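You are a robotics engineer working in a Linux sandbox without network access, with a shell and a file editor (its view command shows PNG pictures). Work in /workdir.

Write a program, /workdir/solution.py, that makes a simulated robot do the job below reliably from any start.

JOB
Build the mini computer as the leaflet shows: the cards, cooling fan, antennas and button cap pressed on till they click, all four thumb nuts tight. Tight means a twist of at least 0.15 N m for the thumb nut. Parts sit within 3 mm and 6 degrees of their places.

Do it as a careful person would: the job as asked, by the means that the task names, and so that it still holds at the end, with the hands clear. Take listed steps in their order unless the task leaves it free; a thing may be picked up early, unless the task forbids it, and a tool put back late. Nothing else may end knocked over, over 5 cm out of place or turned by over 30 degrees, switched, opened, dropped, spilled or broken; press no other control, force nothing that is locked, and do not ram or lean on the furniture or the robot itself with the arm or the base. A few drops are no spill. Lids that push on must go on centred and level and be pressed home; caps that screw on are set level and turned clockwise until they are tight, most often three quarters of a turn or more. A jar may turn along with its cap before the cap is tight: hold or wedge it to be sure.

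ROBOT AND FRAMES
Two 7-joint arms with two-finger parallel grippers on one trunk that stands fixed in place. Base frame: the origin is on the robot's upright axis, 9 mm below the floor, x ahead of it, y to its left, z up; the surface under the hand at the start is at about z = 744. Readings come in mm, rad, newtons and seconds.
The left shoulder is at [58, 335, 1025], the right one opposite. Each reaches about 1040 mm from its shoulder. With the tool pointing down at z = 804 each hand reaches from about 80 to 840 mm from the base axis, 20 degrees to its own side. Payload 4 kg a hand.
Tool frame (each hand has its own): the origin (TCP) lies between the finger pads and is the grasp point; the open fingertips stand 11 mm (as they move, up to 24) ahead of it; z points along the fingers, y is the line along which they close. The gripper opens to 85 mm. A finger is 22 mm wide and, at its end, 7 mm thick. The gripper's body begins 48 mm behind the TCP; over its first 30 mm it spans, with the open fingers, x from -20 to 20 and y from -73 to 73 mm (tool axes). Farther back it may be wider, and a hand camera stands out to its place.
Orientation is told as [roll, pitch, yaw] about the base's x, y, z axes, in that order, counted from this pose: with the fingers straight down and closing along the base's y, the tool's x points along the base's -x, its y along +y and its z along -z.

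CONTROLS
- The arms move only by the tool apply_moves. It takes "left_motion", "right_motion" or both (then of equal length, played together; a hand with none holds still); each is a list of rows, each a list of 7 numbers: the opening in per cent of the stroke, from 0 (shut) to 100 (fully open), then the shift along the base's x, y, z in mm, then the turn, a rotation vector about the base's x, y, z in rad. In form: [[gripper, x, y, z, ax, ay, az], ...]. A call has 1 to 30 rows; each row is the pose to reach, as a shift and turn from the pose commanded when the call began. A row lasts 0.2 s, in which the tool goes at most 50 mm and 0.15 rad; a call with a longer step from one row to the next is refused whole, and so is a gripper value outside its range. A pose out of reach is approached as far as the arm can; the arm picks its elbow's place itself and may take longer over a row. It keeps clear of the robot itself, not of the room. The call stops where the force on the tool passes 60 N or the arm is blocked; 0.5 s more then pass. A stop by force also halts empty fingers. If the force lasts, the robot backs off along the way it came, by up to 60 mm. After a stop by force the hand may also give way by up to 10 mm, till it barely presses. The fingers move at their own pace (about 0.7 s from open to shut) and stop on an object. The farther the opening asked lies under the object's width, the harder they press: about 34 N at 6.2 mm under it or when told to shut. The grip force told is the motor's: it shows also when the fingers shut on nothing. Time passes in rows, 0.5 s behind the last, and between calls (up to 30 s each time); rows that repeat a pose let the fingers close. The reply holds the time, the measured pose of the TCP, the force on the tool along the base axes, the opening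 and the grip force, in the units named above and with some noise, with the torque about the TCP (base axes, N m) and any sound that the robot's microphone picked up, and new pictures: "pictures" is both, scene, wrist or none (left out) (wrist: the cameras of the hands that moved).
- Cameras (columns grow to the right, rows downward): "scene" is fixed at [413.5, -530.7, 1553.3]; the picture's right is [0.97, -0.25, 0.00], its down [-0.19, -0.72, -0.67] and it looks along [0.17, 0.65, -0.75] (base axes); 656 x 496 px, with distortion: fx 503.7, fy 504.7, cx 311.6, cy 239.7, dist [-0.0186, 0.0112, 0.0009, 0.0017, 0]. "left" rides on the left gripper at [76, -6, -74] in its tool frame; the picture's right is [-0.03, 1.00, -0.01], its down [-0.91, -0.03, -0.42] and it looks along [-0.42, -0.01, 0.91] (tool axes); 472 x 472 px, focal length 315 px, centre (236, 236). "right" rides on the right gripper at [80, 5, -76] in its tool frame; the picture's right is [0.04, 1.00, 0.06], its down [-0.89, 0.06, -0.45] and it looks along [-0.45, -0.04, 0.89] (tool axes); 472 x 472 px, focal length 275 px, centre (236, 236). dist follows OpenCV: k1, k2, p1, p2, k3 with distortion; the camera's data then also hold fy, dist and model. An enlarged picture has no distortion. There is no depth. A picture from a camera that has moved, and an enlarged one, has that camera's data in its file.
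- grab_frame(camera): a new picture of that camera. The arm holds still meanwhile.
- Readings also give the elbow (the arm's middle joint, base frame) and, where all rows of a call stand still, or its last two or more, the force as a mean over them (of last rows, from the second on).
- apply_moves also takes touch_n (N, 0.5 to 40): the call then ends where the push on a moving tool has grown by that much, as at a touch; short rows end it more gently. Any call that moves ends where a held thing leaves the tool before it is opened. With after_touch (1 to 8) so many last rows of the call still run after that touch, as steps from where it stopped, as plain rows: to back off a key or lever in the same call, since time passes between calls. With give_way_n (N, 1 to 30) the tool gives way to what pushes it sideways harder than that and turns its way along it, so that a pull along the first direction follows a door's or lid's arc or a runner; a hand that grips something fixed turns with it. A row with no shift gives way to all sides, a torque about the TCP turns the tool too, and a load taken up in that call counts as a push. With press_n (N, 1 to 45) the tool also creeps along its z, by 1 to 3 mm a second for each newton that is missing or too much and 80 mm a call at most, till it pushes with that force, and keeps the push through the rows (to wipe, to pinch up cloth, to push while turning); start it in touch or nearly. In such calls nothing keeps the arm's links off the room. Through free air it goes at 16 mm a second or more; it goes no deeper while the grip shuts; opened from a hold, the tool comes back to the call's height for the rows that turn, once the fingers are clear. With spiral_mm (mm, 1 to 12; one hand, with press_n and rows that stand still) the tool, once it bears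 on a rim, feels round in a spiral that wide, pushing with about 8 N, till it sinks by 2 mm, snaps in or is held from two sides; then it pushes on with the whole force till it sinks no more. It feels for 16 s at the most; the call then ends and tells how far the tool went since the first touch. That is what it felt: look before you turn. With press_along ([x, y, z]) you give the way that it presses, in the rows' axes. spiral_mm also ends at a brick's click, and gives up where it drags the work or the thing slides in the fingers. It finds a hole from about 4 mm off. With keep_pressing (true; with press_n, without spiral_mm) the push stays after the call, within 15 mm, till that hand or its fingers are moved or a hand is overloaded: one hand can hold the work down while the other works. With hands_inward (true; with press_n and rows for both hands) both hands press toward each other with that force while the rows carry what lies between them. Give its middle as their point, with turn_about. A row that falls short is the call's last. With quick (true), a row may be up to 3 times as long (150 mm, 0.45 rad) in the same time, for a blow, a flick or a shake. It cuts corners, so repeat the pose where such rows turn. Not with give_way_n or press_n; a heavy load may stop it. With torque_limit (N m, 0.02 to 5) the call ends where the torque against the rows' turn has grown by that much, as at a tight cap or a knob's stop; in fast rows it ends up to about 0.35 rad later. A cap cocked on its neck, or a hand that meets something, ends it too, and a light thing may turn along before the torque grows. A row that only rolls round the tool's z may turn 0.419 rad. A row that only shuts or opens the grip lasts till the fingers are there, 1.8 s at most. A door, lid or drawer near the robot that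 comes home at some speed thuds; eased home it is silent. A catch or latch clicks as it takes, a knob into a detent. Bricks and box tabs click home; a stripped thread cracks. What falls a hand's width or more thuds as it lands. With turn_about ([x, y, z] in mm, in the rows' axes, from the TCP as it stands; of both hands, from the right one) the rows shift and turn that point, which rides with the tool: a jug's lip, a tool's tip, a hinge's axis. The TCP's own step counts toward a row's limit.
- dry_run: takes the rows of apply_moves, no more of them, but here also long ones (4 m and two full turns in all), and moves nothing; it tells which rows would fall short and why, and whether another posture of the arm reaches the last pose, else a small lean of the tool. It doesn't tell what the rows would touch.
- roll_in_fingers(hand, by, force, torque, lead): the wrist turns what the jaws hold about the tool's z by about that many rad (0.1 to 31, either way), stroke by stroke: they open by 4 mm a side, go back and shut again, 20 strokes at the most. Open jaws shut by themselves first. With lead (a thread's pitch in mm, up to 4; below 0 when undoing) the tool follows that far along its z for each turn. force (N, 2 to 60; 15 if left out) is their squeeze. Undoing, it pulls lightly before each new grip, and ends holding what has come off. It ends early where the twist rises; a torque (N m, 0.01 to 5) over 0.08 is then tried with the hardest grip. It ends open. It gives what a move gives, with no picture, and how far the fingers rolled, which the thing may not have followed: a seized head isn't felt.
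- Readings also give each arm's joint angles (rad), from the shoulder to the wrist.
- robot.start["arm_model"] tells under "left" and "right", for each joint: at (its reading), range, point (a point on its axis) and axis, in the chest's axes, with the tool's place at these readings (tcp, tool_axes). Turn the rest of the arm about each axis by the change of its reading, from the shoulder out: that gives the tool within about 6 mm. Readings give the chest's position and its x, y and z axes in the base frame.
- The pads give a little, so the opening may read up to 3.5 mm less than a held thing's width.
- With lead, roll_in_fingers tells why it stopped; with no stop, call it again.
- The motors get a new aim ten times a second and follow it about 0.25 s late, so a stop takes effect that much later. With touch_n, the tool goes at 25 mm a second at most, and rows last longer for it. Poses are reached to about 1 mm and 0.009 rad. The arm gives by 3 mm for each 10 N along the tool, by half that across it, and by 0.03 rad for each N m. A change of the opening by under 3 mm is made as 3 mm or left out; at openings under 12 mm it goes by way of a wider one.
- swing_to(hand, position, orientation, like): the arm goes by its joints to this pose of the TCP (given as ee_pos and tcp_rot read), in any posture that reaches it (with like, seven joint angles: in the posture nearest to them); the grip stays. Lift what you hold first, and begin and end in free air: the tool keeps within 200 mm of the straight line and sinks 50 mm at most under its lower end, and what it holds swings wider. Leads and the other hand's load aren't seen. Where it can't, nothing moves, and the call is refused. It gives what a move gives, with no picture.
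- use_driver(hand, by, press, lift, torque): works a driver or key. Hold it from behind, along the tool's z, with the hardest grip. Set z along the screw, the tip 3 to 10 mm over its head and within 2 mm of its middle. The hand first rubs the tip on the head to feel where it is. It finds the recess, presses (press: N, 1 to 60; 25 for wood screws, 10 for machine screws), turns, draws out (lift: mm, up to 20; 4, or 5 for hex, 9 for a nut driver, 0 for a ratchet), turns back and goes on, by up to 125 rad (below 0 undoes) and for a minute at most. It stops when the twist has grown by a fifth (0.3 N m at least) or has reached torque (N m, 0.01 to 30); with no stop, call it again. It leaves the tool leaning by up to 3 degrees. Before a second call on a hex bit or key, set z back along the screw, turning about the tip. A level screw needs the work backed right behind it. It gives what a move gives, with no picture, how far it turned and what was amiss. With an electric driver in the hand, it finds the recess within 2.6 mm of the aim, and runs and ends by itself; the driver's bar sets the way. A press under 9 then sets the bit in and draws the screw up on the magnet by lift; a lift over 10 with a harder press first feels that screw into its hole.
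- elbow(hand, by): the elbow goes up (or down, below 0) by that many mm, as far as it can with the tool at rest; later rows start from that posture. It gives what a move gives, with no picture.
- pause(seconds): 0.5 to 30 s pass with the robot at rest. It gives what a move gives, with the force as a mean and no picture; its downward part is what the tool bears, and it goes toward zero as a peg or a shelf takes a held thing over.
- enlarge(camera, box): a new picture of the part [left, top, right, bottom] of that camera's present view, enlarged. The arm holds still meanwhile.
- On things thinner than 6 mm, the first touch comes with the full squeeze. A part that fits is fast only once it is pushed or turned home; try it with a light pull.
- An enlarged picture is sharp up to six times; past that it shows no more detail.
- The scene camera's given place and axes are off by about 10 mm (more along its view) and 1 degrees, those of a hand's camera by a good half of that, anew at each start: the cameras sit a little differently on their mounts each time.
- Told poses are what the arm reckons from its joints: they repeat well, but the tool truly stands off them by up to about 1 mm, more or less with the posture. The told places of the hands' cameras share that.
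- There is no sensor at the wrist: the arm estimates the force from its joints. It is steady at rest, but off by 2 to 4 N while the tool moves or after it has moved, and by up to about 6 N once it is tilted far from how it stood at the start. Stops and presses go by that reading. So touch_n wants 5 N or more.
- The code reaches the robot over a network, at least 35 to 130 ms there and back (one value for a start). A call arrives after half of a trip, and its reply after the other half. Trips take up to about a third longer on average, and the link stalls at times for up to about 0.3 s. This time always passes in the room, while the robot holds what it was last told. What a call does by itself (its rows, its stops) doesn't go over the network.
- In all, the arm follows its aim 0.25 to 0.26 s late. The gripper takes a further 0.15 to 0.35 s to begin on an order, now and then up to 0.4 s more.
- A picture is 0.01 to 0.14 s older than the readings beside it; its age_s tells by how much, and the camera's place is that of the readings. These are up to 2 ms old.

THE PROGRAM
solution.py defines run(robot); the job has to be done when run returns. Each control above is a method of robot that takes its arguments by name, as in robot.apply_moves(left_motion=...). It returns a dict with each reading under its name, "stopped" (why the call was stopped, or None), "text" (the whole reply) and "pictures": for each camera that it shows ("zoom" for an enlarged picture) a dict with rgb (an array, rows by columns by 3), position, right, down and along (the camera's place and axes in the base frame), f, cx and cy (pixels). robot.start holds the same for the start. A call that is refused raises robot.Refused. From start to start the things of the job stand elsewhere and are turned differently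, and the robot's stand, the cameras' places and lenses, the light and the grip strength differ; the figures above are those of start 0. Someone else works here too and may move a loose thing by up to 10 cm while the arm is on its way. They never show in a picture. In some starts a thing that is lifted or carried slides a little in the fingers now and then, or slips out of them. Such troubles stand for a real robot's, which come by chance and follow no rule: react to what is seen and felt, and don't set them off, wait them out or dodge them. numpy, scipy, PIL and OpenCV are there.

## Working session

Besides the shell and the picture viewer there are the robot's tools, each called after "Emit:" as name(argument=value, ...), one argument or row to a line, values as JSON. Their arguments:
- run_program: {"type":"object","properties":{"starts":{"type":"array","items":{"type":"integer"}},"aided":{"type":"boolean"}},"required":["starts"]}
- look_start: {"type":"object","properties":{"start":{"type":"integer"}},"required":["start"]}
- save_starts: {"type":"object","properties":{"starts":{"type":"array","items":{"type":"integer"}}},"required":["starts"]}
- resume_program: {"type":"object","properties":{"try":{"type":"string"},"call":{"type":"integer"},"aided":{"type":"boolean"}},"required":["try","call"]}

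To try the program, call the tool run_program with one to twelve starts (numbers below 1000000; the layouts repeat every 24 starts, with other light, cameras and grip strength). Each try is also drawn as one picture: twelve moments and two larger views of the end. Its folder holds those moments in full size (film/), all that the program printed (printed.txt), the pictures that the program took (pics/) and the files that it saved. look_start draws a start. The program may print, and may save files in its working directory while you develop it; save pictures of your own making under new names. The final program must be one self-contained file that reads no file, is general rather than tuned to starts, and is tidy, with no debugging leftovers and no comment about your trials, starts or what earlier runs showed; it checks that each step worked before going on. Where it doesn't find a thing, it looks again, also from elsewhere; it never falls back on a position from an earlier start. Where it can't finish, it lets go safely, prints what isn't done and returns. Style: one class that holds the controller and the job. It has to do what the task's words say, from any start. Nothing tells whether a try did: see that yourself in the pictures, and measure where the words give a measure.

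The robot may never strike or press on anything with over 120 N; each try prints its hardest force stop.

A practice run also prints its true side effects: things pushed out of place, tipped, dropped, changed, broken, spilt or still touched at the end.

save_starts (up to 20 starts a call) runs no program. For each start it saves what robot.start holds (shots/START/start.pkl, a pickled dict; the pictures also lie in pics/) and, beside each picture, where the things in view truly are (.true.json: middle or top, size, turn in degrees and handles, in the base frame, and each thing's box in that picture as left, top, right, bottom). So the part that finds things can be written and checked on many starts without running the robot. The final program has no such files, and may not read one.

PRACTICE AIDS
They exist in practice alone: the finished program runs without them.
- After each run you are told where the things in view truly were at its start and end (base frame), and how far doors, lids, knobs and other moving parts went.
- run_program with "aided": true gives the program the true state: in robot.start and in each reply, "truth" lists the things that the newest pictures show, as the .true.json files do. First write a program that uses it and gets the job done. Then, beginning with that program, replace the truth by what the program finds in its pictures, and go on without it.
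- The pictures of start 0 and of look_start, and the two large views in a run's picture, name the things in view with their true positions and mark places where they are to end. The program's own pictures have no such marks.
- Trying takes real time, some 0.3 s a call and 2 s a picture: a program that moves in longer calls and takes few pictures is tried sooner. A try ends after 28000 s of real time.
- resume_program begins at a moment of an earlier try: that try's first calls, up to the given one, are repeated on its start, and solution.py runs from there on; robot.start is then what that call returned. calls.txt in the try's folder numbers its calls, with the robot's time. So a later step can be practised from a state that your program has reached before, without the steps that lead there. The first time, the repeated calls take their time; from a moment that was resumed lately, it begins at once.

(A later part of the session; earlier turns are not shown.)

Emit:
run_program(
  starts=[4,5,9,10],
  aided=true,
)

```text
start 4: the program crashed; ended at 181 s after 69 calls; force stops 0; side effects: mc board is still touched; picture: runs/022_start4/film.png
truly, at the start (base frame, mm): base plate middle [573.0, 159.0, 770.0], turned 178.0 degrees; main board middle [815.0, 324.0, 739.0], turned 86.0 degrees; processor middle [631.0, -238.0, 748.0], turned 129.0 degrees; heat sink middle [581.0, 353.0, 742.0], turned 80.0 degrees; top plate middle [370.0, 260.0, 739.0], turned -78.0 degrees; spacer middle [491.0, -24.0, 753.0], turned -148.0 degrees; spacer middle [669.0, -387.0, 753.0], turned -37.0 degrees; spacer middle [456.0, -162.0, 753.0], turned -143.0 degrees; spacer middle [899.0, -259.0, 753.0], turned 15.0 degrees; memory stick middle [656.0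, -49.0, 753.0], turned -74.0 degrees; memory stick middle [666.0, -85.0, 753.0], turned -74.0 degrees; storage card middle [677.0, -121.0, 753.0], turned -74.0 degrees; network card middle [591.0, -106.0, 753.0], turned -74.0 degrees; cooling fan middle [735.0, 525.0, 735.0], turned 22.0 degrees; thumb nut middle [503.0, 12.0, 735.0], turned -3.0 degrees; thumb nut middle [732.0, 35.0, 735.0], turned 90.0 degrees
truly, at the end (base frame, mm): base plate middle [573.0, 159.0, 770.0], turned 178.0 degrees; main board middle [814.0, 323.0, 764.0], turned 86.0 degrees; processor middle [631.0, -238.0, 748.0], turned 129.0 degrees; heat sink middle [581.0, 353.0, 742.0], turned 80.0 degrees; top plate middle [370.0, 260.0, 739.0], turned -78.0 degrees; spacer middle [491.0, -24.0, 753.0], turned -148.0 degrees; spacer middle [669.0, -387.0, 753.0], turned -37.0 degrees; spacer middle [456.0, -162.0, 753.0], turned -143.0 degrees; spacer middle [899.0, -259.0, 753.0], turned 15.0 degrees; memory stick middle [656.0, -49.0, 753.0], turned -74.0 degrees; memory stick middle [666.0, -85.0, 753.0], turned -74.0 degrees; storage card middle [677.0, -121.0, 753.0], turned -74.0 degrees; network card middle [591.0, -106.0, 753.0], turned -74.0 degrees; cooling fan middle [735.0, 525.0, 735.0], turned 22.0 degrees; thumb nut middle [503.0, 12.0, 735.0], turned -3.0 degrees; thumb nut middle [732.0, 35.0, 735.0], turned 90.0 degrees
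Traceback (most recent call last):
  File "solution.py", line 1838, in run
    b.build()
    ~~~~~~~^^
  File "solution.py", line 1779, in build
    self.insist(self.carry_out, to_do[0])
    ~~~~~~~~~~~^^^^^^^^^^^^^^^^^^^^^^^^^^
  File "solution.py", line 1764, in insist
    return action(*arguments)
  File "solution.py", line 1736, in carry_out
    self.insert(self.fetch(step), step)
                ~~~~~~~~~~^^^^^^
  File "solution.py", line 1725, in fetch
    self.take(grasp)
    ~~~~~~~~~^^^^^^^
  File "solution.py", line 1395, in take
    self.check_hold(hand)
    ~~~~~~~~~~~~~~~^^^^^^
  File "solution.py", line 1400, in check_hold
    view = self.picture(hand, middle(part), radius(part) + 18)
  File "solution.py", line 1012, in picture
    self.keep(view)  #DEV
    ~~~~~~~~~^^^^^^
  File "solution.py", line 1814, in keep
    pickle.dump({**vars(view), "cache": {}, "rgb": cv2.imencode(".png", view.rgb)[1], "call": self.calls, "truth": getattr(self, "truth", None), "held": [(t.kind, t.in_hand, t.scale) for t in [self.held[view.hand]] if t], "width": self.width(view.hand), "things": [(t.kind, t.pose, t.scale) for t in self.things]}, f)  #DEV
                                                                                                                                                           ^^^^^^
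AttributeError: 'types.SimpleNamespace' object has no attribute 'kind'

start 5: the program crashed; ended at 183 s after 70 calls; force stops 0; side effects: mc board is still touched; picture: runs/022_start5/film.png
truly, at the start (base frame, mm): base plate middle [634.0, -45.0, 769.0], turned -85.0 degrees; main board middle [809.0, 206.0, 740.0], turned -1.0 degrees; processor middle [660.0, -405.0, 748.0], turned 82.0 degrees; heat sink middle [714.0, 394.0, 743.0], turned 143.0 degrees; top plate middle [609.0, 158.0, 739.0], turned 43.0 degrees; spacer middle [329.0, -270.0, 752.0], turned -65.0 degrees; spacer middle [480.0, -365.0, 752.0], turned -131.0 degrees; spacer middle [762.0, -143.0, 752.0], turned -95.0 degrees; spacer middle [365.0, -379.0, 752.0], turned -100.0 degrees; memory stick middle [754.0, -254.0, 753.0], turned -99.0 degrees; memory stick middle [748.0, -288.0, 753.0], turned -99.0 degrees; storage card middle [742.0, -323.0, 753.0], turned -99.0 degrees; network card middle [675.0, -276.0, 753.0], turned -99.0 degrees; cooling fan middle [655.0, 303.0, 736.0], turned 27.0 degrees; thumb nut middle [526.0, -145.0, 736.0], turned -129.0 degrees; thumb nut middle [605.0, -381.0, 736.0], turned -106.0 degrees
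truly, at the end (base frame, mm): base plate middle [634.0, -45.0, 769.0], turned -85.0 degrees; main board middle [809.0, 206.0, 765.0], turned -1.0 degrees; processor middle [660.0, -405.0, 748.0], turned 82.0 degrees; heat sink middle [714.0, 394.0, 743.0], turned 143.0 degrees; top plate middle [609.0, 158.0, 739.0], turned 43.0 degrees; spacer middle [329.0, -270.0, 752.0], turned -65.0 degrees; spacer middle [480.0, -365.0, 752.0], turned -131.0 degrees; spacer middle [762.0, -143.0, 752.0], turned -95.0 degrees; spacer middle [365.0, -379.0, 752.0], turned -100.0 degrees; cooling fan middle [655.0, 303.0, 736.0], turned 27.0 degrees; thumb nut middle [526.0, -145.0, 736.0], turned -129.0 degrees; thumb nut middle [605.0, -381.0, 736.0], turned -106.0 degrees; thumb nut middle [819.0, 403.0, 736.0], turned -88.0 degrees; thumb nut middle [516.0, -486.0, 736.0], turned -39.0 degrees; antenna middle [743.0, -438.0, 776.0], turned 80.0 degrees; antenna middle [689.0, -449.0, 776.0], turned -31.0 degrees
Traceback (most recent call last):
  File "solution.py", line 1838, in run
    b.build()
    ~~~~~~~^^
  File "solution.py", line 1779, in build
    self.insist(self.carry_out, to_do[0])
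    ~~~~~~~~~~~^^^^^^^^^^^^^^^^^^^^^^^^^^
  File "solution.py", line 1764, in insist
    return action(*arguments)
  File "solution.py", line 1736, in carry_out
    self.insert(self.fetch(step), step)
                ~~~~~~~~~~^^^^^^
  File "solution.py", line 1725, in fetch
    self.take(grasp)
    ~~~~~~~~~^^^^^^^
  File "solution.py", line 1395, in take
    self.check_hold(hand)
    ~~~~~~~~~~~~~~~^^^^^^
  File "solution.py", line 1400, in check_hold
    view = self.picture(hand, middle(part), radius(part) + 18)
  File "solution.py", line 1012, in picture
    self.keep(view)  #DEV
    ~~~~~~~~~^^^^^^
  File "solution.py", line 1814, in keep
    pickle.dump({**vars(view), "cache": {}, "rgb": cv2.imencode(".png", view.rgb)[1], "call": self.calls, "truth": getattr(self, "truth", None), "held": [(t.kind, t.in_hand, t.scale) for t in [self.held[view.hand]] if t], "width": self.width(view.hand), "things": [(t.kind, t.pose, t.scale) for t in self.things]}, f)  #DEV
                                                                                                                                                           ^^^^^^
AttributeError: 'types.SimpleNamespace' object has no attribute 'kind'

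start 9: the program crashed; ended at 176 s after 69 calls; force stops 0; side effects: mc board is still touched; picture: runs/022_start9/film.png
truly, at the start (base frame, mm): base plate middle [605.0, -54.0, 778.0], turned -73.0 degrees; main board middle [369.0, 98.0, 749.0], turned -4.0 degrees; processor middle [688.0, -327.0, 757.0], turned -82.0 degrees; heat sink middle [636.0, 225.0, 751.0], turned 134.0 degrees; top plate middle [865.0, 216.0, 748.0], turned -175.0 degrees; spacer middle [751.0, -78.0, 761.0], turned -27.0 degrees; spacer middle [507.0, -320.0, 761.0], turned 135.0 degrees; spacer middle [829.0, -75.0, 761.0], turned -127.0 degrees; spacer middle [547.0, -304.0, 761.0], turned 116.0 degrees; memory stick middle [727.0, -151.0, 762.0], turned -78.0 degrees; memory stick middle [735.0, -186.0, 762.0], turned -78.0 degrees; storage card middle [742.0, -220.0, 762.0], turned -78.0 degrees; network card middle [663.0, -201.0, 762.0], turned -78.0 degrees; cooling fan middle [452.0, -76.0, 745.0], turned 173.0 degrees; thumb nut middle [481.0, 33.0, 745.0], turned -174.0 degrees; thumb nut middle [544.0, -210.0, 745.0], turned 106.0 degrees
truly, at the end (base frame, mm): base plate middle [605.0, -54.0, 778.0], turned -73.0 degrees; main board middle [369.0, 98.0, 774.0], turned -4.0 degrees; processor middle [688.0, -327.0, 757.0], turned -82.0 degrees; heat sink middle [636.0, 225.0, 751.0], turned 134.0 degrees; top plate middle [865.0, 216.0, 748.0], turned -175.0 degrees; spacer middle [751.0, -78.0, 761.0], turned -27.0 degrees; spacer middle [507.0, -320.0, 761.0], turned 135.0 degrees; spacer middle [829.0, -75.0, 761.0], turned -127.0 degrees; spacer middle [547.0, -304.0, 761.0], turned 116.0 degrees; memory stick middle [727.0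, -151.0, 762.0], turned -78.0 degrees; memory stick middle [735.0, -186.0, 762.0], turned -78.0 degrees; storage card middle [742.0, -220.0, 762.0], turned -78.0 degrees; network card middle [663.0, -201.0, 762.0], turned -78.0 degrees; cooling fan middle [452.0, -76.0, 745.0], turned 173.0 degrees; thumb nut middle [481.0, 33.0, 745.0], turned -174.0 degrees; thumb nut middle [544.0, -210.0, 745.0], turned 106.0 degrees
Traceback (most recent call last):
  File "solution.py", line 1838, in run
    b.build()
    ~~~~~~~^^
  File "solution.py", line 1779, in build
    self.insist(self.carry_out, to_do[0])
    ~~~~~~~~~~~^^^^^^^^^^^^^^^^^^^^^^^^^^
  File "solution.py", line 1764, in insist
    return action(*arguments)
  File "solution.py", line 1736, in carry_out
    self.insert(self.fetch(step), step)
                ~~~~~~~~~~^^^^^^
  File "solution.py", line 1725, in fetch
    self.take(grasp)
    ~~~~~~~~~^^^^^^^
  File "solution.py", line 1395, in take
    self.check_hold(hand)
    ~~~~~~~~~~~~~~~^^^^^^
  File "solution.py", line 1836, in check
    ch(hand)
    ~~^^^^^^
  File "solution.py", line 1400, in check_hold
    view = self.picture(hand, middle(part), radius(part) + 18)
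  File "solution.py", line 1012, in picture
    self.keep(view)  #DEV
    ~~~~~~~~~^^^^^^
  File "solution.py", line 1814, in keep
    pickle.dump({**vars(view), "cache": {}, "rgb": cv2.imencode(".png", view.rgb)[1], "call": self.calls, "truth": getattr(self, "truth", None), "held": [(t.kind, t.in_hand, t.scale) for t in [self.held[view.hand]] if t], "width": self.width(view.hand), "things": [(t.kind, t.pose, t.scale) for t in self.things]}, f)  #DEV
                                                                                                                                                           ^^^^^^
AttributeError: 'types.SimpleNamespace' object has no attribute 'kind'

start 10: the program crashed; ended at 212 s after 90 calls; force stops 0; side effects: mc board is still touched; picture: runs/022_start10/film.png
truly, at the start (base frame, mm): base plate middle [613.0, -71.0, 777.0], turned 18.0 degrees; main board middle [401.0, 46.0, 748.0], turned -42.0 degrees; processor middle [598.0, -358.0, 756.0], turned -112.0 degrees; heat sink middle [719.0, 273.0, 751.0], turned 150.0 degrees; top plate middle [860.0, 208.0, 747.0], turned -82.0 degrees; spacer middle [779.0, -429.0, 760.0], turned 155.0 degrees; spacer middle [591.0, -296.0, 768.0], turned -93.0 degrees; spacer middle [772.0, -132.0, 760.0], turned -29.0 degrees; spacer middle [531.0, -405.0, 760.0], turned -26.0 degrees; memory stick middle [698.0, -215.0, 761.0], turned -102.0 degrees; memory stick middle [691.0, -250.0, 761.0], turned -102.0 degrees; storage card middle [684.0, -285.0, 761.0], turned -102.0 degrees; network card middle [618.0, -235.0, 761.0], turned -102.0 degrees; cooling fan middle [674.0, 171.0, 744.0], turned -95.0 degrees; thumb nut middle [475.0, 341.0, 744.0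], turned -153.0 degrees; thumb nut middle [805.0, -164.0, 744.0], turned -168.0 degrees
truly, at the end (base frame, mm): base plate middle [613.0, -71.0, 777.0], turned 18.0 degrees; main board middle [401.0, 46.0, 772.0], turned -42.0 degrees; processor middle [598.0, -358.0, 756.0], turned -112.0 degrees; spacer middle [591.0, -296.0, 768.0], turned -93.0 degrees; spacer middle [772.0, -132.0, 760.0], turned -29.0 degrees; spacer middle [531.0, -405.0, 760.0], turned -26.0 degrees; memory stick middle [698.0, -215.0, 761.0], turned -102.0 degrees; memory stick middle [691.0, -250.0, 761.0], turned -102.0 degrees; storage card middle [684.0, -285.0, 761.0], turned -102.0 degrees; network card middle [618.0, -235.0, 761.0], turned -102.0 degrees; cooling fan middle [674.0, 171.0, 744.0], turned -95.0 degrees; thumb nut middle [700.0, 57.0, 744.0], turned 133.0 degrees; antenna middle [689.0, -394.0, 784.0], turned -66.0 degrees; antenna middle [625.0, -404.0, 784.0], turned -95.0 degrees; button cap middle [474.0, -275.0, 744.0], turned 64.0 degrees; purple patch lead middle [373.0, -705.0, 741.0]
Setback: the base plate isn't where it was.
Traceback (most recent call last):
  File "solution.py", line 1838, in run
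    b.build()
    ~~~~~~~^^
  File "solution.py", line 1779, in build
    self.insist(self.carry_out, to_do[0])
    ~~~~~~~~~~~^^^^^^^^^^^^^^^^^^^^^^^^^^
  File "solution.py", line 1764, in insist
    return action(*arguments)
  File "solution.py", line 1736, in carry_out
    self.insert(self.fetch(step), step)
                ~~~~~~~~~~^^^^^^
  File "solution.py", line 1725, in fetch
    self.take(grasp)
    ~~~~~~~~~^^^^^^^
  File "solution.py", line 1395, in take
    self.check_hold(hand)
    ~~~~~~~~~~~~~~~^^^^^^
  File "solution.py", line 1836, in check
    ch(hand)
    ~~^^^^^^
  File "solution.py", line 1400, in check_hold
    view = self.picture(hand, middle(part), radius(part) + 18)
  File "solution.py", line 1012, in picture
    self.keep(view)  #DEV
    ~~~~~~~~~^^^^^^
  File "solution.py", line 1814, in keep
    pickle.dump({**vars(view), "cache": {}, "rgb": cv2.imencode(".png", view.rgb)[1], "call": self.calls, "truth": getattr(self, "truth", None), "held": [(t.kind, t.in_hand, t.scale) for t in [self.held[view.hand]] if t], "width": self.width(view.hand), "things": [(t.kind, t.pose, t.scale) for t in self.things]}, f)  #DEV
                                                                                                                                                           ^^^^^^
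AttributeError: 'types.SimpleNamespace' object has no attribute 'kind'
```

```bash
cd /workdir && cat src/b_shapes.py | cut -c1-200
```

```text
# ---------------------------------------------------------------- models of the things

# A paint is the mix of log(red, green, blue) that is larger inside an outline than outside.
PAINTS = {"white": (1, 0, 0), "dark": (-.3, -.4, -.3), "red": (1, -1, 0), "blue": (0, -1, 1),
          "yellow": (.8, .2, -1), "green": (-.25, 1, -.75), "cloth": (-1.5, .5, 1), "steel": (.5, .3, .2),
          "brass": (1, 0, -.8)}
MIXES = np.array(list(PAINTS.values()), np.float32)
STEEL = list(PAINTS).index("steel")  # mirrors the room, so it may be lighter or darker


def block(paint, x, y, length, width, z0, z1, fillet=0.0, form="box"):
    """One piece of a model.  Without height it is a marking; without paint it is only an obstacle."""
    return Record(paint=paint, centre=np.array([x, y, (z0 + z1) / 2]), fillet=fillet, form=form,
                  half=np.array([length, width, z1 - z0]) / 2)


def rod(paint, x, y, diameter, z0, z1, fillet=0.0, form="rod"):
    return block(paint, x, y, diameter, diameter, z0, z1, fillet, form)


POSTS = [(74 * i, 59 * j) for i, j in SIGNS]
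STUDS = [(-35, 56), (35, 56)]
STEM = (40, -30)
SOCKET = -12
TRAY_HEIGHT = 8
TRAY_HOLDERS = [(-104, 25, 8.3, 76), (-67, 25, 8.3, 76), (-30, 25, 8.3, 68), (-68, -52.5, 52, 8.3), (64, -50, 22, 22)]


def card(paint, length):
    return [block(None, 0, 0, 1.6, length, 0, 30), block(paint, 0, 0, 4.8, length - 4.1, 9, 31.2, 0.4),
            block("brass", 0, 0, 1.6, length, 0, 5.5)]


def posts():
    return [piece for x, y in POSTS for piece in (
        rod(None, x, y, 11, 12, 17), rod("steel", x, y, 5.7, 17, 79, form="shaft"), rod("steel", x, y, 3.9, 81.2, 81.2))]


MODELS = {
    "base plate": [block("white", 0, 0, 172, 142, 0, 12.5, 3.5)] + posts(),
    "posts": posts(),
    "main board": [block(None, 0, 0, 164, 134, 0, 1.8), block("green", 0, 0, 164, 134, 1.8, 1.8),
                   block("red", 37, 0, 8.3, 76, 1.8, 8.4), block("red", 61, 0, 8.3, 76, 1.8, 8.4),
                   block("blue", -64, 0, 8.3, 68, 1.8, 8.4), block("yellow", SOCKET, -51, 52, 8.3, 1.8, 8.4),
                   block("dark", SOCKET, 0, 41, 41, 1.8, 5.3), block("steel", SOCKET, 56, 51.5, 21.5, 1.8, 20)]
    + [rod("green", x, y, 7.4, 1.8, 1.8, form="hole") for x, y in POSTS]
    + [block(None, 39, y, 23.5, 5.5, 1.8, 10) for y in (-56, 56)]
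    + [block("dark", SOCKET + 27.2 * i, 21 * j, 3.4, 6, 1.8, 13.2) for i, j in SIGNS]
    + [block("dark", SOCKET + 21 * i, 27.2 * j, 6, 3.4, 1.8, 13.2) for i, j in SIGNS],
    "top plate": [block(None, 0, 0, 172, 142, 0, 3), block("white", 0, 0, 172, 142, 3, 3),
                  block(None, SOCKET, 0, 50, 54, 3, 19), rod("dark", *STEM, 5.7, 3, 9.1)]
    + [rod("white", x, y, 7.2, 3, 3, form="hole") for x, y in POSTS]
    + [rod("yellow", x, y, 5.6, 3, 11) for x, y in STUDS]
    + [block("dark", SOCKET, 5.7 * (k - 3.5), 39.9, 2.26, 19.1, 19.1) for k in range(8)],
    "processor": [block("green", 0, 0, 34, 34, 0, 2), block("steel", 0, 0, 30, 30, 2, 5, 0.5)],
    "memory stick": card("red", 68),
    "storage card": card("blue", 60),
    "network card": card("yellow", 44),
    "heat sink": [block("yellow", 0, 0, 50, 50, 0, 20)] + [rod(None, 20 * i, 20 * j, 3.4, 20, 26) for i, j in SIGNS],
    "cooling fan": [block("dark", 0, 0, 49.8, 49.8, 0, 12)]
    + [rod("dark", 20 * i, 20 * j, 4.65, 12.1, 12.1) for i, j in SIGNS],
    "spacer": [rod("dark", 0, 0, 14, 0, 46)] + [rod("dark", 0, 0, 7, z, z) for z in (-0.1, 46.1)],
    "thumb nut": [rod("yellow", 0, 0, 22.15, 0, 11.9)] + [rod("dark", 0, 0, 6.6, z, z) for z in (-0.1, 12)],
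    "antenna": [rod("dark", 0, 0, 12.1, 0, 27, 0.4), rod("dark", 0, 0, 9, 32, 50, form="shaft"),
                rod("dark", 0, 0, 8.3, 50, 68, form="shaft"), rod("dark", 0, 0, 7.65, 68, 80.3, 2.2)],
    "button cap": [rod("green", 0, 0, 17.9, 0, 11.8, 0.6), rod("dark", 0, 0, 6.6, -0.1, -0.1)],
    "tray": [block("dark", 0, 0, 260, 154, 0, TRAY_HEIGHT, 1)]
    + [block(None, *holder, TRAY_HEIGHT, 15.5) for holder in TRAY_HOLDERS]
    + [rod(None, x, y, 4.5, TRAY_HEIGHT, 16) for x, y in product((20, 63, 107), (5, 50))],
    "leaflet": [block("white", 143, 0, 286, 400, 0, 0), block(None, 150, 0, 310, 430, -100, 0)],
    "table": [block("cloth", 0, 0, 800, 1200, 0, 0)],
    "surroundings": [block("cloth", 0, 0, 300, 300, 0, 0)],
    "parked hand": [rod(None, 0, 0, 230, -25, 420)],
    "walls": [block(None, 600, 0, 400, 3000, 0, 1500), block(None, 0, 800, 3000, 400, 0, 1500)],
}

# How many turns about its upright axis leave a thing looking the same; those not named are round.
FOLDS = {"base plate": 2, "main board": 1, "top plate": 1, "processor": 4, "memory stick": 2, "storage card": 2,
         "network card": 2, "heat sink": 4, "cooling fan": 4, "tray": 2}
STOCK = {"main board": 1, "top plate": 1, "base plate": 1, "tray": 1, "heat sink": 1, "cooling fan": 1,
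         "memory stick": 2, "storage card": 1, "network card": 1, "processor": 1, "spacer": 4, "antenna": 2,
         "thumb nut": 4, "button cap": 1}
CARDS = ("memory stick", "storage card", "network card")
PLATES = ("base plate", "main board", "top plate")
ON_TRAY = (*CARDS, "processor")
ENDS_ALIKE = ("spacer", "thumb nut", "cooling fan", "heat sink")


def rim(piece, step):
    """Points round a piece's level outline, inside its fillet, with their outward normals."""
    hx, hy = piece.half[:2] - piece.fillet
    if piece.form != "box":
        angles = np.linspace(0, 2 * PI, max(12, int(2 * PI * hx / step)), endpoint=False)
        out = np.c_[np.cos(angles), np.sin(angles), 0 * angles]
        return zip(hx * out, -out if piece.form == "hole" else out)
    return [(sign * depth * out + t * along, sign * out)
            for out, along, depth, span in ((X, Y, hx, hy), (Y, X, hy, hx)) for sign in (1, -1)
            for t in spread(span, step)]


def spread(half, step):
    count = max(1, round(2 * half / step))
    return half * ((2 * np.arange(count) + 1) / count - 1)


def build(pieces):
    """Samples a model's edges: place, direction, the two faces that meet there, fillet, paint, piece."""
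    solids = [p for p in pieces if p.half[2] > 0]
    low = np.min([p.centre - p.half for p in pieces], 0)
    high = np.max([p.centre + p.half for p in pieces], 0)
    step = 0.8 + max(norm(p.half) for p in pieces) / 35
    rows = []
    for piece in (p for p in pieces if p.paint):
        hx, hy, hz = piece.half - piece.fillet
        edges = []
        if piece.half[2] == 0:
            edges += [(p, np.cross(Z, out), -Z if piece.centre[2] < 0 else Z, out, 1) for p, out in rim(piece, step)]
        elif piece.form != "shaft":
            no_foot = piece.paint in ("white", "steel") or piece.centre[2] - piece.half[2] > 3.5
            edges += [(p + hz * up, np.cross(Z, out), up, out, 0)
                      for up in ([Z] if no_foot else [Z, -Z]) for p, out in rim(piece, step)]
        if piece.half[2] > 1.6 and piece.form == "box":
            edges += [((i * hx, j * hy, z), Z, i * X, j * Y, 0) for i, j in SIGNS for z in spread(hz, step)]
        elif piece.half[2] > 1.6:
            edges += [(z * Z, sign * Z, 0 * Z, 0 * Z, 2) for sign in (1, -1) for z in spread(hz, step)]
        owner = next((k for k, solid in enumerate(solids) if solid is piece), -1)
        rows += [(*(piece.centre + p), *along, *a, *b, sort, piece.half[0] if sort == 2 else piece.fillet,
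                  list(PAINTS).index(piece.paint), owner,
                  [q is piece for q in pieces].index(True))  #DEV
                 for p, along, a, b, sort in edges]
    return Record(edges=np.array(rows), low=low, high=high, **solids_of(solids))


def solids_of(pieces):
    return dict(centres=np.array([p.centre for p in pieces]).reshape(-1, 3),
                halves=np.array([p.half for p in pieces]).reshape(-1, 3),
                rounds=np.array([p.form != "box" for p in pieces], bool))


SHAPES = {kind: build(pieces) for kind, pieces in MODELS.items()}


def thing(kind, pose, scale):
    return Record(kind=kind, shape=SHAPES[kind], pose=pose, scale=scale, seat=None, fixed=False, balked=())


def posed(part, pose, **more):
    return Record(**{**vars(part), "pose": pose, **more})


def spot(part, point):
    """Where a point of a part's model is in the base frame."""
    return at(part.pose, np.asarray(point, float) * part.scale)


def middle(part):
    return spot(part, (part.shape.low + part.shape.high) / 2)


def radius(part):
    return part.scale * norm(part.shape.high - part.shape.low) / 2


def corners(part):
    return spot(part, list(product(*zip(part.shape.low, part.shape.high))))


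def top(part):
    return corners(part)[:, 2].max()


def tiles(area, size):
    """The middles of squares of about that size that cover an area."""
    return spot(area, list(product(*(spread(half, size) for half in area.shape.high[:2]), [0])))


def crown(shape):
    """The height of a model on its upright axis."""
    return (shape.centres + shape.halves)[(abs(shape.centres) < shape.halves)[:, :2].all(1), 2].max()


def apart(part, same):
    """How far apart two poses of a part are, at its farthest corner."""
    return norm(corners(part) - corners(same), axis=1).max()


def slant(part):
    return np.arccos(np.clip(part.pose[2, 2], -1, 1))


def righted(part):
    """The part's pose, told with its upper end as its top if both ends look alike."""
    flipped = part.kind in ENDS_ALIKE and slant(part) > PI / 2
    return moved(part.pose, twist=flipped * PI * part.pose[:3, 0], about=middle(part))


def is_width(opening, width):
    """Whether fingers that have shut to this opening can be holding a thing of that width."""
    return max(width - 4, width / 2.5) < opening < width + 3.5


def tip_ahead(opening):
    """How far the fingertips stand ahead of the TCP."""
    return 24.4 - 0.00236 * (opening - 10) ** 2


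def fingers(tool, opening):
    """The two fingers as a thing that hides what is behind it."""
    tip, side = tip_ahead(opening), opening / 2
    pieces = [piece for sign in (1, -1) for piece in (
        block(None, 0, sign * (side + 4), 23.5, 8.6, tip - 38, tip + .7),
        block(None, 0, sign * (side + 11), 17, 8, tip - 42, tip - 5),
        block(None, 0, sign * (side + 16), 32, 39, tip - 58, tip - 37),
        block(None, 0, sign * 40, 42, 80, -100, tip - 50))]
    shape = Record(low=np.array([-21, -80, -100]), high=np.array([21, 80, 25]), **solids_of(pieces))
    return Record(kind="fingers", shape=shape, pose=tool, scale=1.0)
```

```bash
cd /workdir && cat src/g_handle.py | cut -c1-220
```

```text
    # ------------------------------------------------------------ planning holds

    def effort(self, hand, tool, opening, part, approach=30):
        """How awkward it is to have the open fingers round the part at that pose; infinite if it can't be done."""
        shoulder = self.shoulder[hand]
        if not self.reaches(hand, tool) or posture(shoulder, moved(tool, approach * Z)).stretch > STRETCH:
            return np.inf
        balls = hand_balls(opening)
        if self.room(hand, tool, balls, part) < -0.3 or tool[2, 2] > -0.9 and self.room(hand, moved(tool, 150 * Z), balls) < 20:
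            return np.inf
        gap, arm = self.room(hand, moved(tool, -6 * way_in(tool)), balls, part), posture(shoulder, tool)
        return 0.03 * max(0, 7 - gap) ** 2 + 0.01 * arm.roll ** 4 + 0.3 * arm.swing ** 2 + (arm.stretch / 800) ** 12

    def effort_at(self, goal, grasp, entry=0):
        tool = moved(goal @ inv(grasp.in_hand), 1.5 * Z)
        return self.effort(grasp.hand, tool, grasp.width + RELEASE, grasp.part, max(30, entry + 14))

    def grasps(self, part, ways):
        """Those of the ways to hold a part that a hand can get at, the easiest first."""
        found = []
        for way, hand in product(ways, HANDS):
            cost = way.cost + self.effort(hand, way.tool, way.width + SLACK, part)
            cost += 2 * sum(abs(way.tool[:3, 1] @ closing) > 0.85 for closing in part.balked)
            if cost < np.inf and clearance(placed_balls(way.tool, hand_balls(way.width + 6)), [part]) > 0.3:
                found.append(Record(part=part, hand=hand, in_hand=inv(way.tool) @ part.pose, width=way.width,
                                    tries=way.tries, cost=cost))
        return sorted(found, key=cost_of)

    def plan(self, part, goals, entry=0):
        """The easiest grasp that carries a part to one of the goals, or None."""
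        best = Record(cost=np.inf)
        for tilt in (0, 0.15, 0.3, 0.45, 0.6):
            if 3 * tilt ** 2 > best.cost:
                break
            for grasp, goal in product(self.grasps(part, holds(part, {tilt, -tilt})), goals):
                if grasp.cost < best.cost - 0.1:
                    cost = grasp.cost + self.effort_at(goal, grasp, entry)
                    best = min(best, Record(**{**vars(grasp), "cost": cost, "goal": goal}), key=cost_of)
        return best if best.cost < np.inf else None

    def clearing(self, part):
        """The roomiest place on the table within easy reach of both hands."""
        places = [np.array([520 + x, y, self.table_z]) for x, y in product(steps(140, 20), steps(240, 20))]
        return max((place for place in places if self.on_table(place, 70)), key=lambda place:
                   clearance(np.array([(*place, 0)]), self.beside(part), 150) - norm(place[:2] - (520, 0)) / 7)

    def free_spots(self, part, axes, near, gap):
        """Poses in which a part could rest on the bare table with a gap round it, place by place from a point on."""
        resting = posed(part, frame(axes=axes))
        resting.pose[:3, 3] = -np.r_[middle(resting)[:2], part_balls(resting)[:, 2].min()]
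        balls, others = part_balls(resting), self.beside(part)
        for shift in sorted(product(steps(300, 20), repeat=2), key=norm):
            place = np.r_[near[:2] + shift, self.table_z]
            if self.on_table(place, 40) and clearance(np.array([(*place, 0)]), others) > gap:
                frames = [frame(place, turn(angle * Z)) for angle in sorted(wrap(turns(24)), key=abs)]
                yield [there @ resting.pose for there in frames if self.on_table(at(there, balls[:, :3]), 15)
                       and clearance(placed_balls(there, balls), others, gap) >= gap]

    def lies_awkwardly(self, part, pose):
        """Whether a part would lie on its side so that no hand can lean in over its top to stand it up."""
        tool = tool_pose(pose[:3, 3] + 30 * Z, heading(pose[:3, 2]) + PI, 0.6 * np.cross(Z, pose[:3, 2]))
        return abs(pose[2, 2]) < 0.5 and all(self.effort(hand, tool, 30, part) == np.inf for hand in HANDS)

    def resting_place(self, grasps, near):
        """The best grasp and pose for setting a part on the table, or None."""
        for option in sorted((option for grasp in grasps for option in attitudes(grasp)), key=cost_of)[:30]:
            grasp, best = option.grasp, Record(cost=np.inf)
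            for poses in islice(filter(None, self.free_spots(grasp.part, option.axes, near, 22)), 0, 100, 12):
                for pose in poses:
                    cost = self.effort_at(moved(pose, Z), grasp) + 9 * self.lies_awkwardly(grasp.part, pose)
                    if cost < best.cost and (not self.holder() or self.route(grasp.hand, moved(pose @ inv(grasp.in_hand), 25 * Z))):
                        best = Record(grasp=grasp, pose=pose, cost=cost)
                if best.cost < 9:
                    break
            if best.cost < np.inf:
                return best
        return None

    def meeting(self, grasp, step, near):
        """Where, and by which grasp, the other hand can take a pinched card over; None if it can't."""
        giving, taker = inv(grasp.in_hand), OTHER[grasp.hand]
        for way in holds(posed(grasp.part, np.eye(4)), (0, 0.3, -0.3) if step.kind in CARDS else ()):
            hands = [(grasp.hand, giving, hand_balls(grasp.width)), (taker, way.tool, hand_balls(way.width + SLACK))]
            gaps = [gap_between(*(placed_balls(tool, balls[balls[:, 2] < z]) for _, tool, balls in hands)) for z in (30, -45)]
            taking = Record(part=grasp.part, hand=taker, in_hand=inv(way.tool), width=way.width, tries=way.tries, cost=0)
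            if gaps[0] < 5 or gaps[1] < 18 or not self.suits(taking, step):
                continue
            down, across = unit(giving[:3, 2] + way.tool[:3, 2]), unit(giving[:3, 2] - way.tool[:3, 2])
            for (share, height), yaw in product(((1, 70), (0.4, 150), (0, 150)), (0, 0.5, -0.5)):
                side, place = turn(yaw * Z) @ Y * HANDS[taker], share * near + (1 - share) * np.array([500, 0, near[2]])
                taking.pose = frame(place + height * Z, np.c_[-Z, side, np.cross(-Z, side)] @ [down, across, np.cross(down, across)])
                if all(self.reaches(hand, taking.pose @ tool @ frame(-back * Z), 1.4)
                       and self.room(hand, taking.pose @ tool, balls, grasp.part) > 25
                       for (hand, tool, balls), back in product(hands, (0, 70))):
                    taking.gaps = gaps  #DEV
                    return taking
        return None

    # ------------------------------------------------------------ handling parts

    def rise(self, hand, by, pace=12):
        """Lifts the hand by the steepest way that leads out from round a thing."""
        tool = self.tool(hand)
        self.move(hand, pulled_in(self.shoulder[hand], moved(tool, -max(by, 0) * way_in(tool))), pace=pace)

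    def close_ups(self, hand, part, tool):
        """Two pictures of a part, from either side of the way by which the tool comes to it."""
        views, balls = [], np.r_[hand_balls(0), hand_balls(WIDE_OPEN)]
        for side in (50, -50):
            pose = pulled_in(self.shoulder[hand], tool @ frame((-15, side, -60)))
            for _ in range(12):
                if self.room(hand, pose, balls) < 12:
                    options = [moved(pose, 12 * Z + shift * pose[:3, 1]) for shift in (0, -side / 4)]
                    pose = max((pulled_in(self.shoulder[hand], option) for option in options),
                               key=lambda option: round(self.room(hand, option, balls) / 4))
            self.travel(hand, pose)
            views.append(self.picture(hand, middle(part), radius(part) + 25))
        return views

    def reach_round(self, grasp):
        """Measures where a part is and lowers the open fingers round it."""
        part, hand = grasp.part, grasp.hand
        seen = measure(self.close_ups(hand, part, part.pose @ inv(grasp.in_hand)), part, self.beside(part))
        self.log("look", part.kind, middle(seen) - middle(part), slant(seen) * 57.3, seen.score, seen.quality, *measure.info)  #DEV
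        if merit(seen) < 0.15:
            self.lose(part)
            raise RuntimeError(f"the {part.kind} isn't where it was")
        part.pose = seen.pose
        tool = part.pose @ inv(grasp.in_hand)
        along, part.balked = way_in(tool), (*part.balked, tool[:3, 1])
        self.grip(hand, grasp.width + SLACK)
        self.travel(hand, pulled_in(self.shoulder[hand], moved(tool, (min((corners(part) - tool[:3, 3]) @ along) - 36) * along)))
        if not self.feel(hand, moved(tool, -6 * along), 5, along):
            self.feel(hand, tool, 2, along)
        if (tool - self.tool(hand))[:3, 3] @ along > 2:
            raise RuntimeError(f"the fingers met something beside the {part.kind}")

    def take(self, grasp):
        """Picks a part up, or takes it out of the other hand."""
        part, hand = grasp.part, grasp.hand
        self.reach_round(grasp)
        self.grip(hand, 0)
        self.log("gripped", self.width(hand), grasp.width, self.reading[hand + "_finger_force"], (self.tool(hand) @ grasp.in_hand - part.pose)[:3, 3])  #DEV
        if not is_width(self.width(hand), grasp.width):
            self.grip(hand, max(self.width(hand), grasp.width) + SLACK)
            raise RuntimeError(f"the fingers missed the {part.kind}")
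        grasp.in_hand = frame((inv(self.tool(hand)) @ part.pose - grasp.in_hand)[:3, 3] * (1, 0, 1)) @ grasp.in_hand
        self.held[hand], self.things, part.balked = grasp, self.beside(part), ()
        if self.held[OTHER[hand]]:
            self.release(OTHER[hand])
        on_work = clearance(part_balls(part), [other for other in self.things if other.seat]) < 3
        self.rise(hand, 75 if on_work else 25, 7)
        self.check_hold(hand)

    def check_hold(self, hand):
        """Measures how the part lies in the fingers, in which it may have slid down or swivelled."""
        grasp, part = self.held[hand], self.carried(hand, self.tool(hand))
        view = self.picture(hand, middle(part), radius(part) + 18)
        if not is_width(self.width(hand), grasp.width):
            raise RuntimeError(f"the {part.kind} has slipped out")
        if part.kind == "base plate":
            return
        down, closing = way_in(view.tool), view.tool[:3, 1]
        axes = np.array([down, np.cross(closing, down), closing])
        seen = fit([view], part, (.1, 1.5, .5, .01, .01, .02) if part.kind in PLATES else (1, 0, .5, 0, 0, 0), 2, axes=axes)
        slid = search([view], part, 12, 1.5, 0.3, axes=axes * [[1], [0.2], [1]])
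        slid = fit([view], slid, (2, .1, .5, .02, .02, .05), 2, axes=axes)
        self.log("hold", part.kind, *[x for s in (seen, slid) for x in (axes @ (middle(s) - middle(part)), (axes @ turn_of(s.pose @ inv(part.pose)) * 57.3)[2], s.quality)], "w", self.width(hand))  #DEV
        if slid.quality > max(seen.quality + 0.2, 0.5):
            seen = slid
            self.log("SLID", apart(slid, part))  #DEV
        if seen.quality > 0.45:
            grasp.in_hand = inv(view.tool) @ seen.pose

    def release(self, hand):
        """Opens the fingers until they press on nothing.  Returns what they held."""
        grasp = self.held[hand]
        opening = max(grasp.width, self.width(hand) - 1) + RELEASE
        for wider in (0, 5, 10):
            self.grip(hand, opening + wider)
            if self.reading[hand + "_finger_force"] < 1.5:
                break
        self.held[hand] = None
        return grasp.part

    def let_go(self, hand, pose):
        """Lets go of a part that now rests at the pose, and lifts the fingers clear of it."""
        part = self.release(hand)
        part.pose = righted(posed(part, pose))
        self.things.append(part)
        self.rise(hand, max(top(part) + 40, self.table_z + 125) - self.tool(hand)[2, 3], 20)

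    def set_down(self, hand, goal):
        """Rests what the hand holds on the table."""
        self.travel(hand, moved(goal @ inv(self.held[hand].in_hand), 25 * Z))
        self.check_hold(hand)
        self.feel(hand, moved(goal @ inv(self.held[hand].in_hand), -1 * Z), 3)
        self.let_go(hand, goal)

    def put_aside(self, hand):
        place = self.resting_place([self.held[hand]], self.clearing(None))
        if not place:
            raise RuntimeError(f"there is no place to set the {self.held[hand].part.kind} down")
        self.log("aside", place.pose[:3, 3], place.pose[:3, 2], *yaw_and_lean(place.pose @ inv(place.grasp.in_hand)))  #DEV
        self.set_down(hand, place.pose)

    def hand_over(self, taking):
        giver = OTHER[taking.hand]
        self.log("hand over", taking.pose[:3, 3], taking.gaps)  #DEV
        self.travel(giver, taking.pose @ inv(self.held[giver].in_hand))
        self.check_hold(giver)
        self.helping, taking.part.pose = giver, self.carried(giver, self.tool(giver)).pose
        self.take(taking)
        self.dismiss_helper()
```

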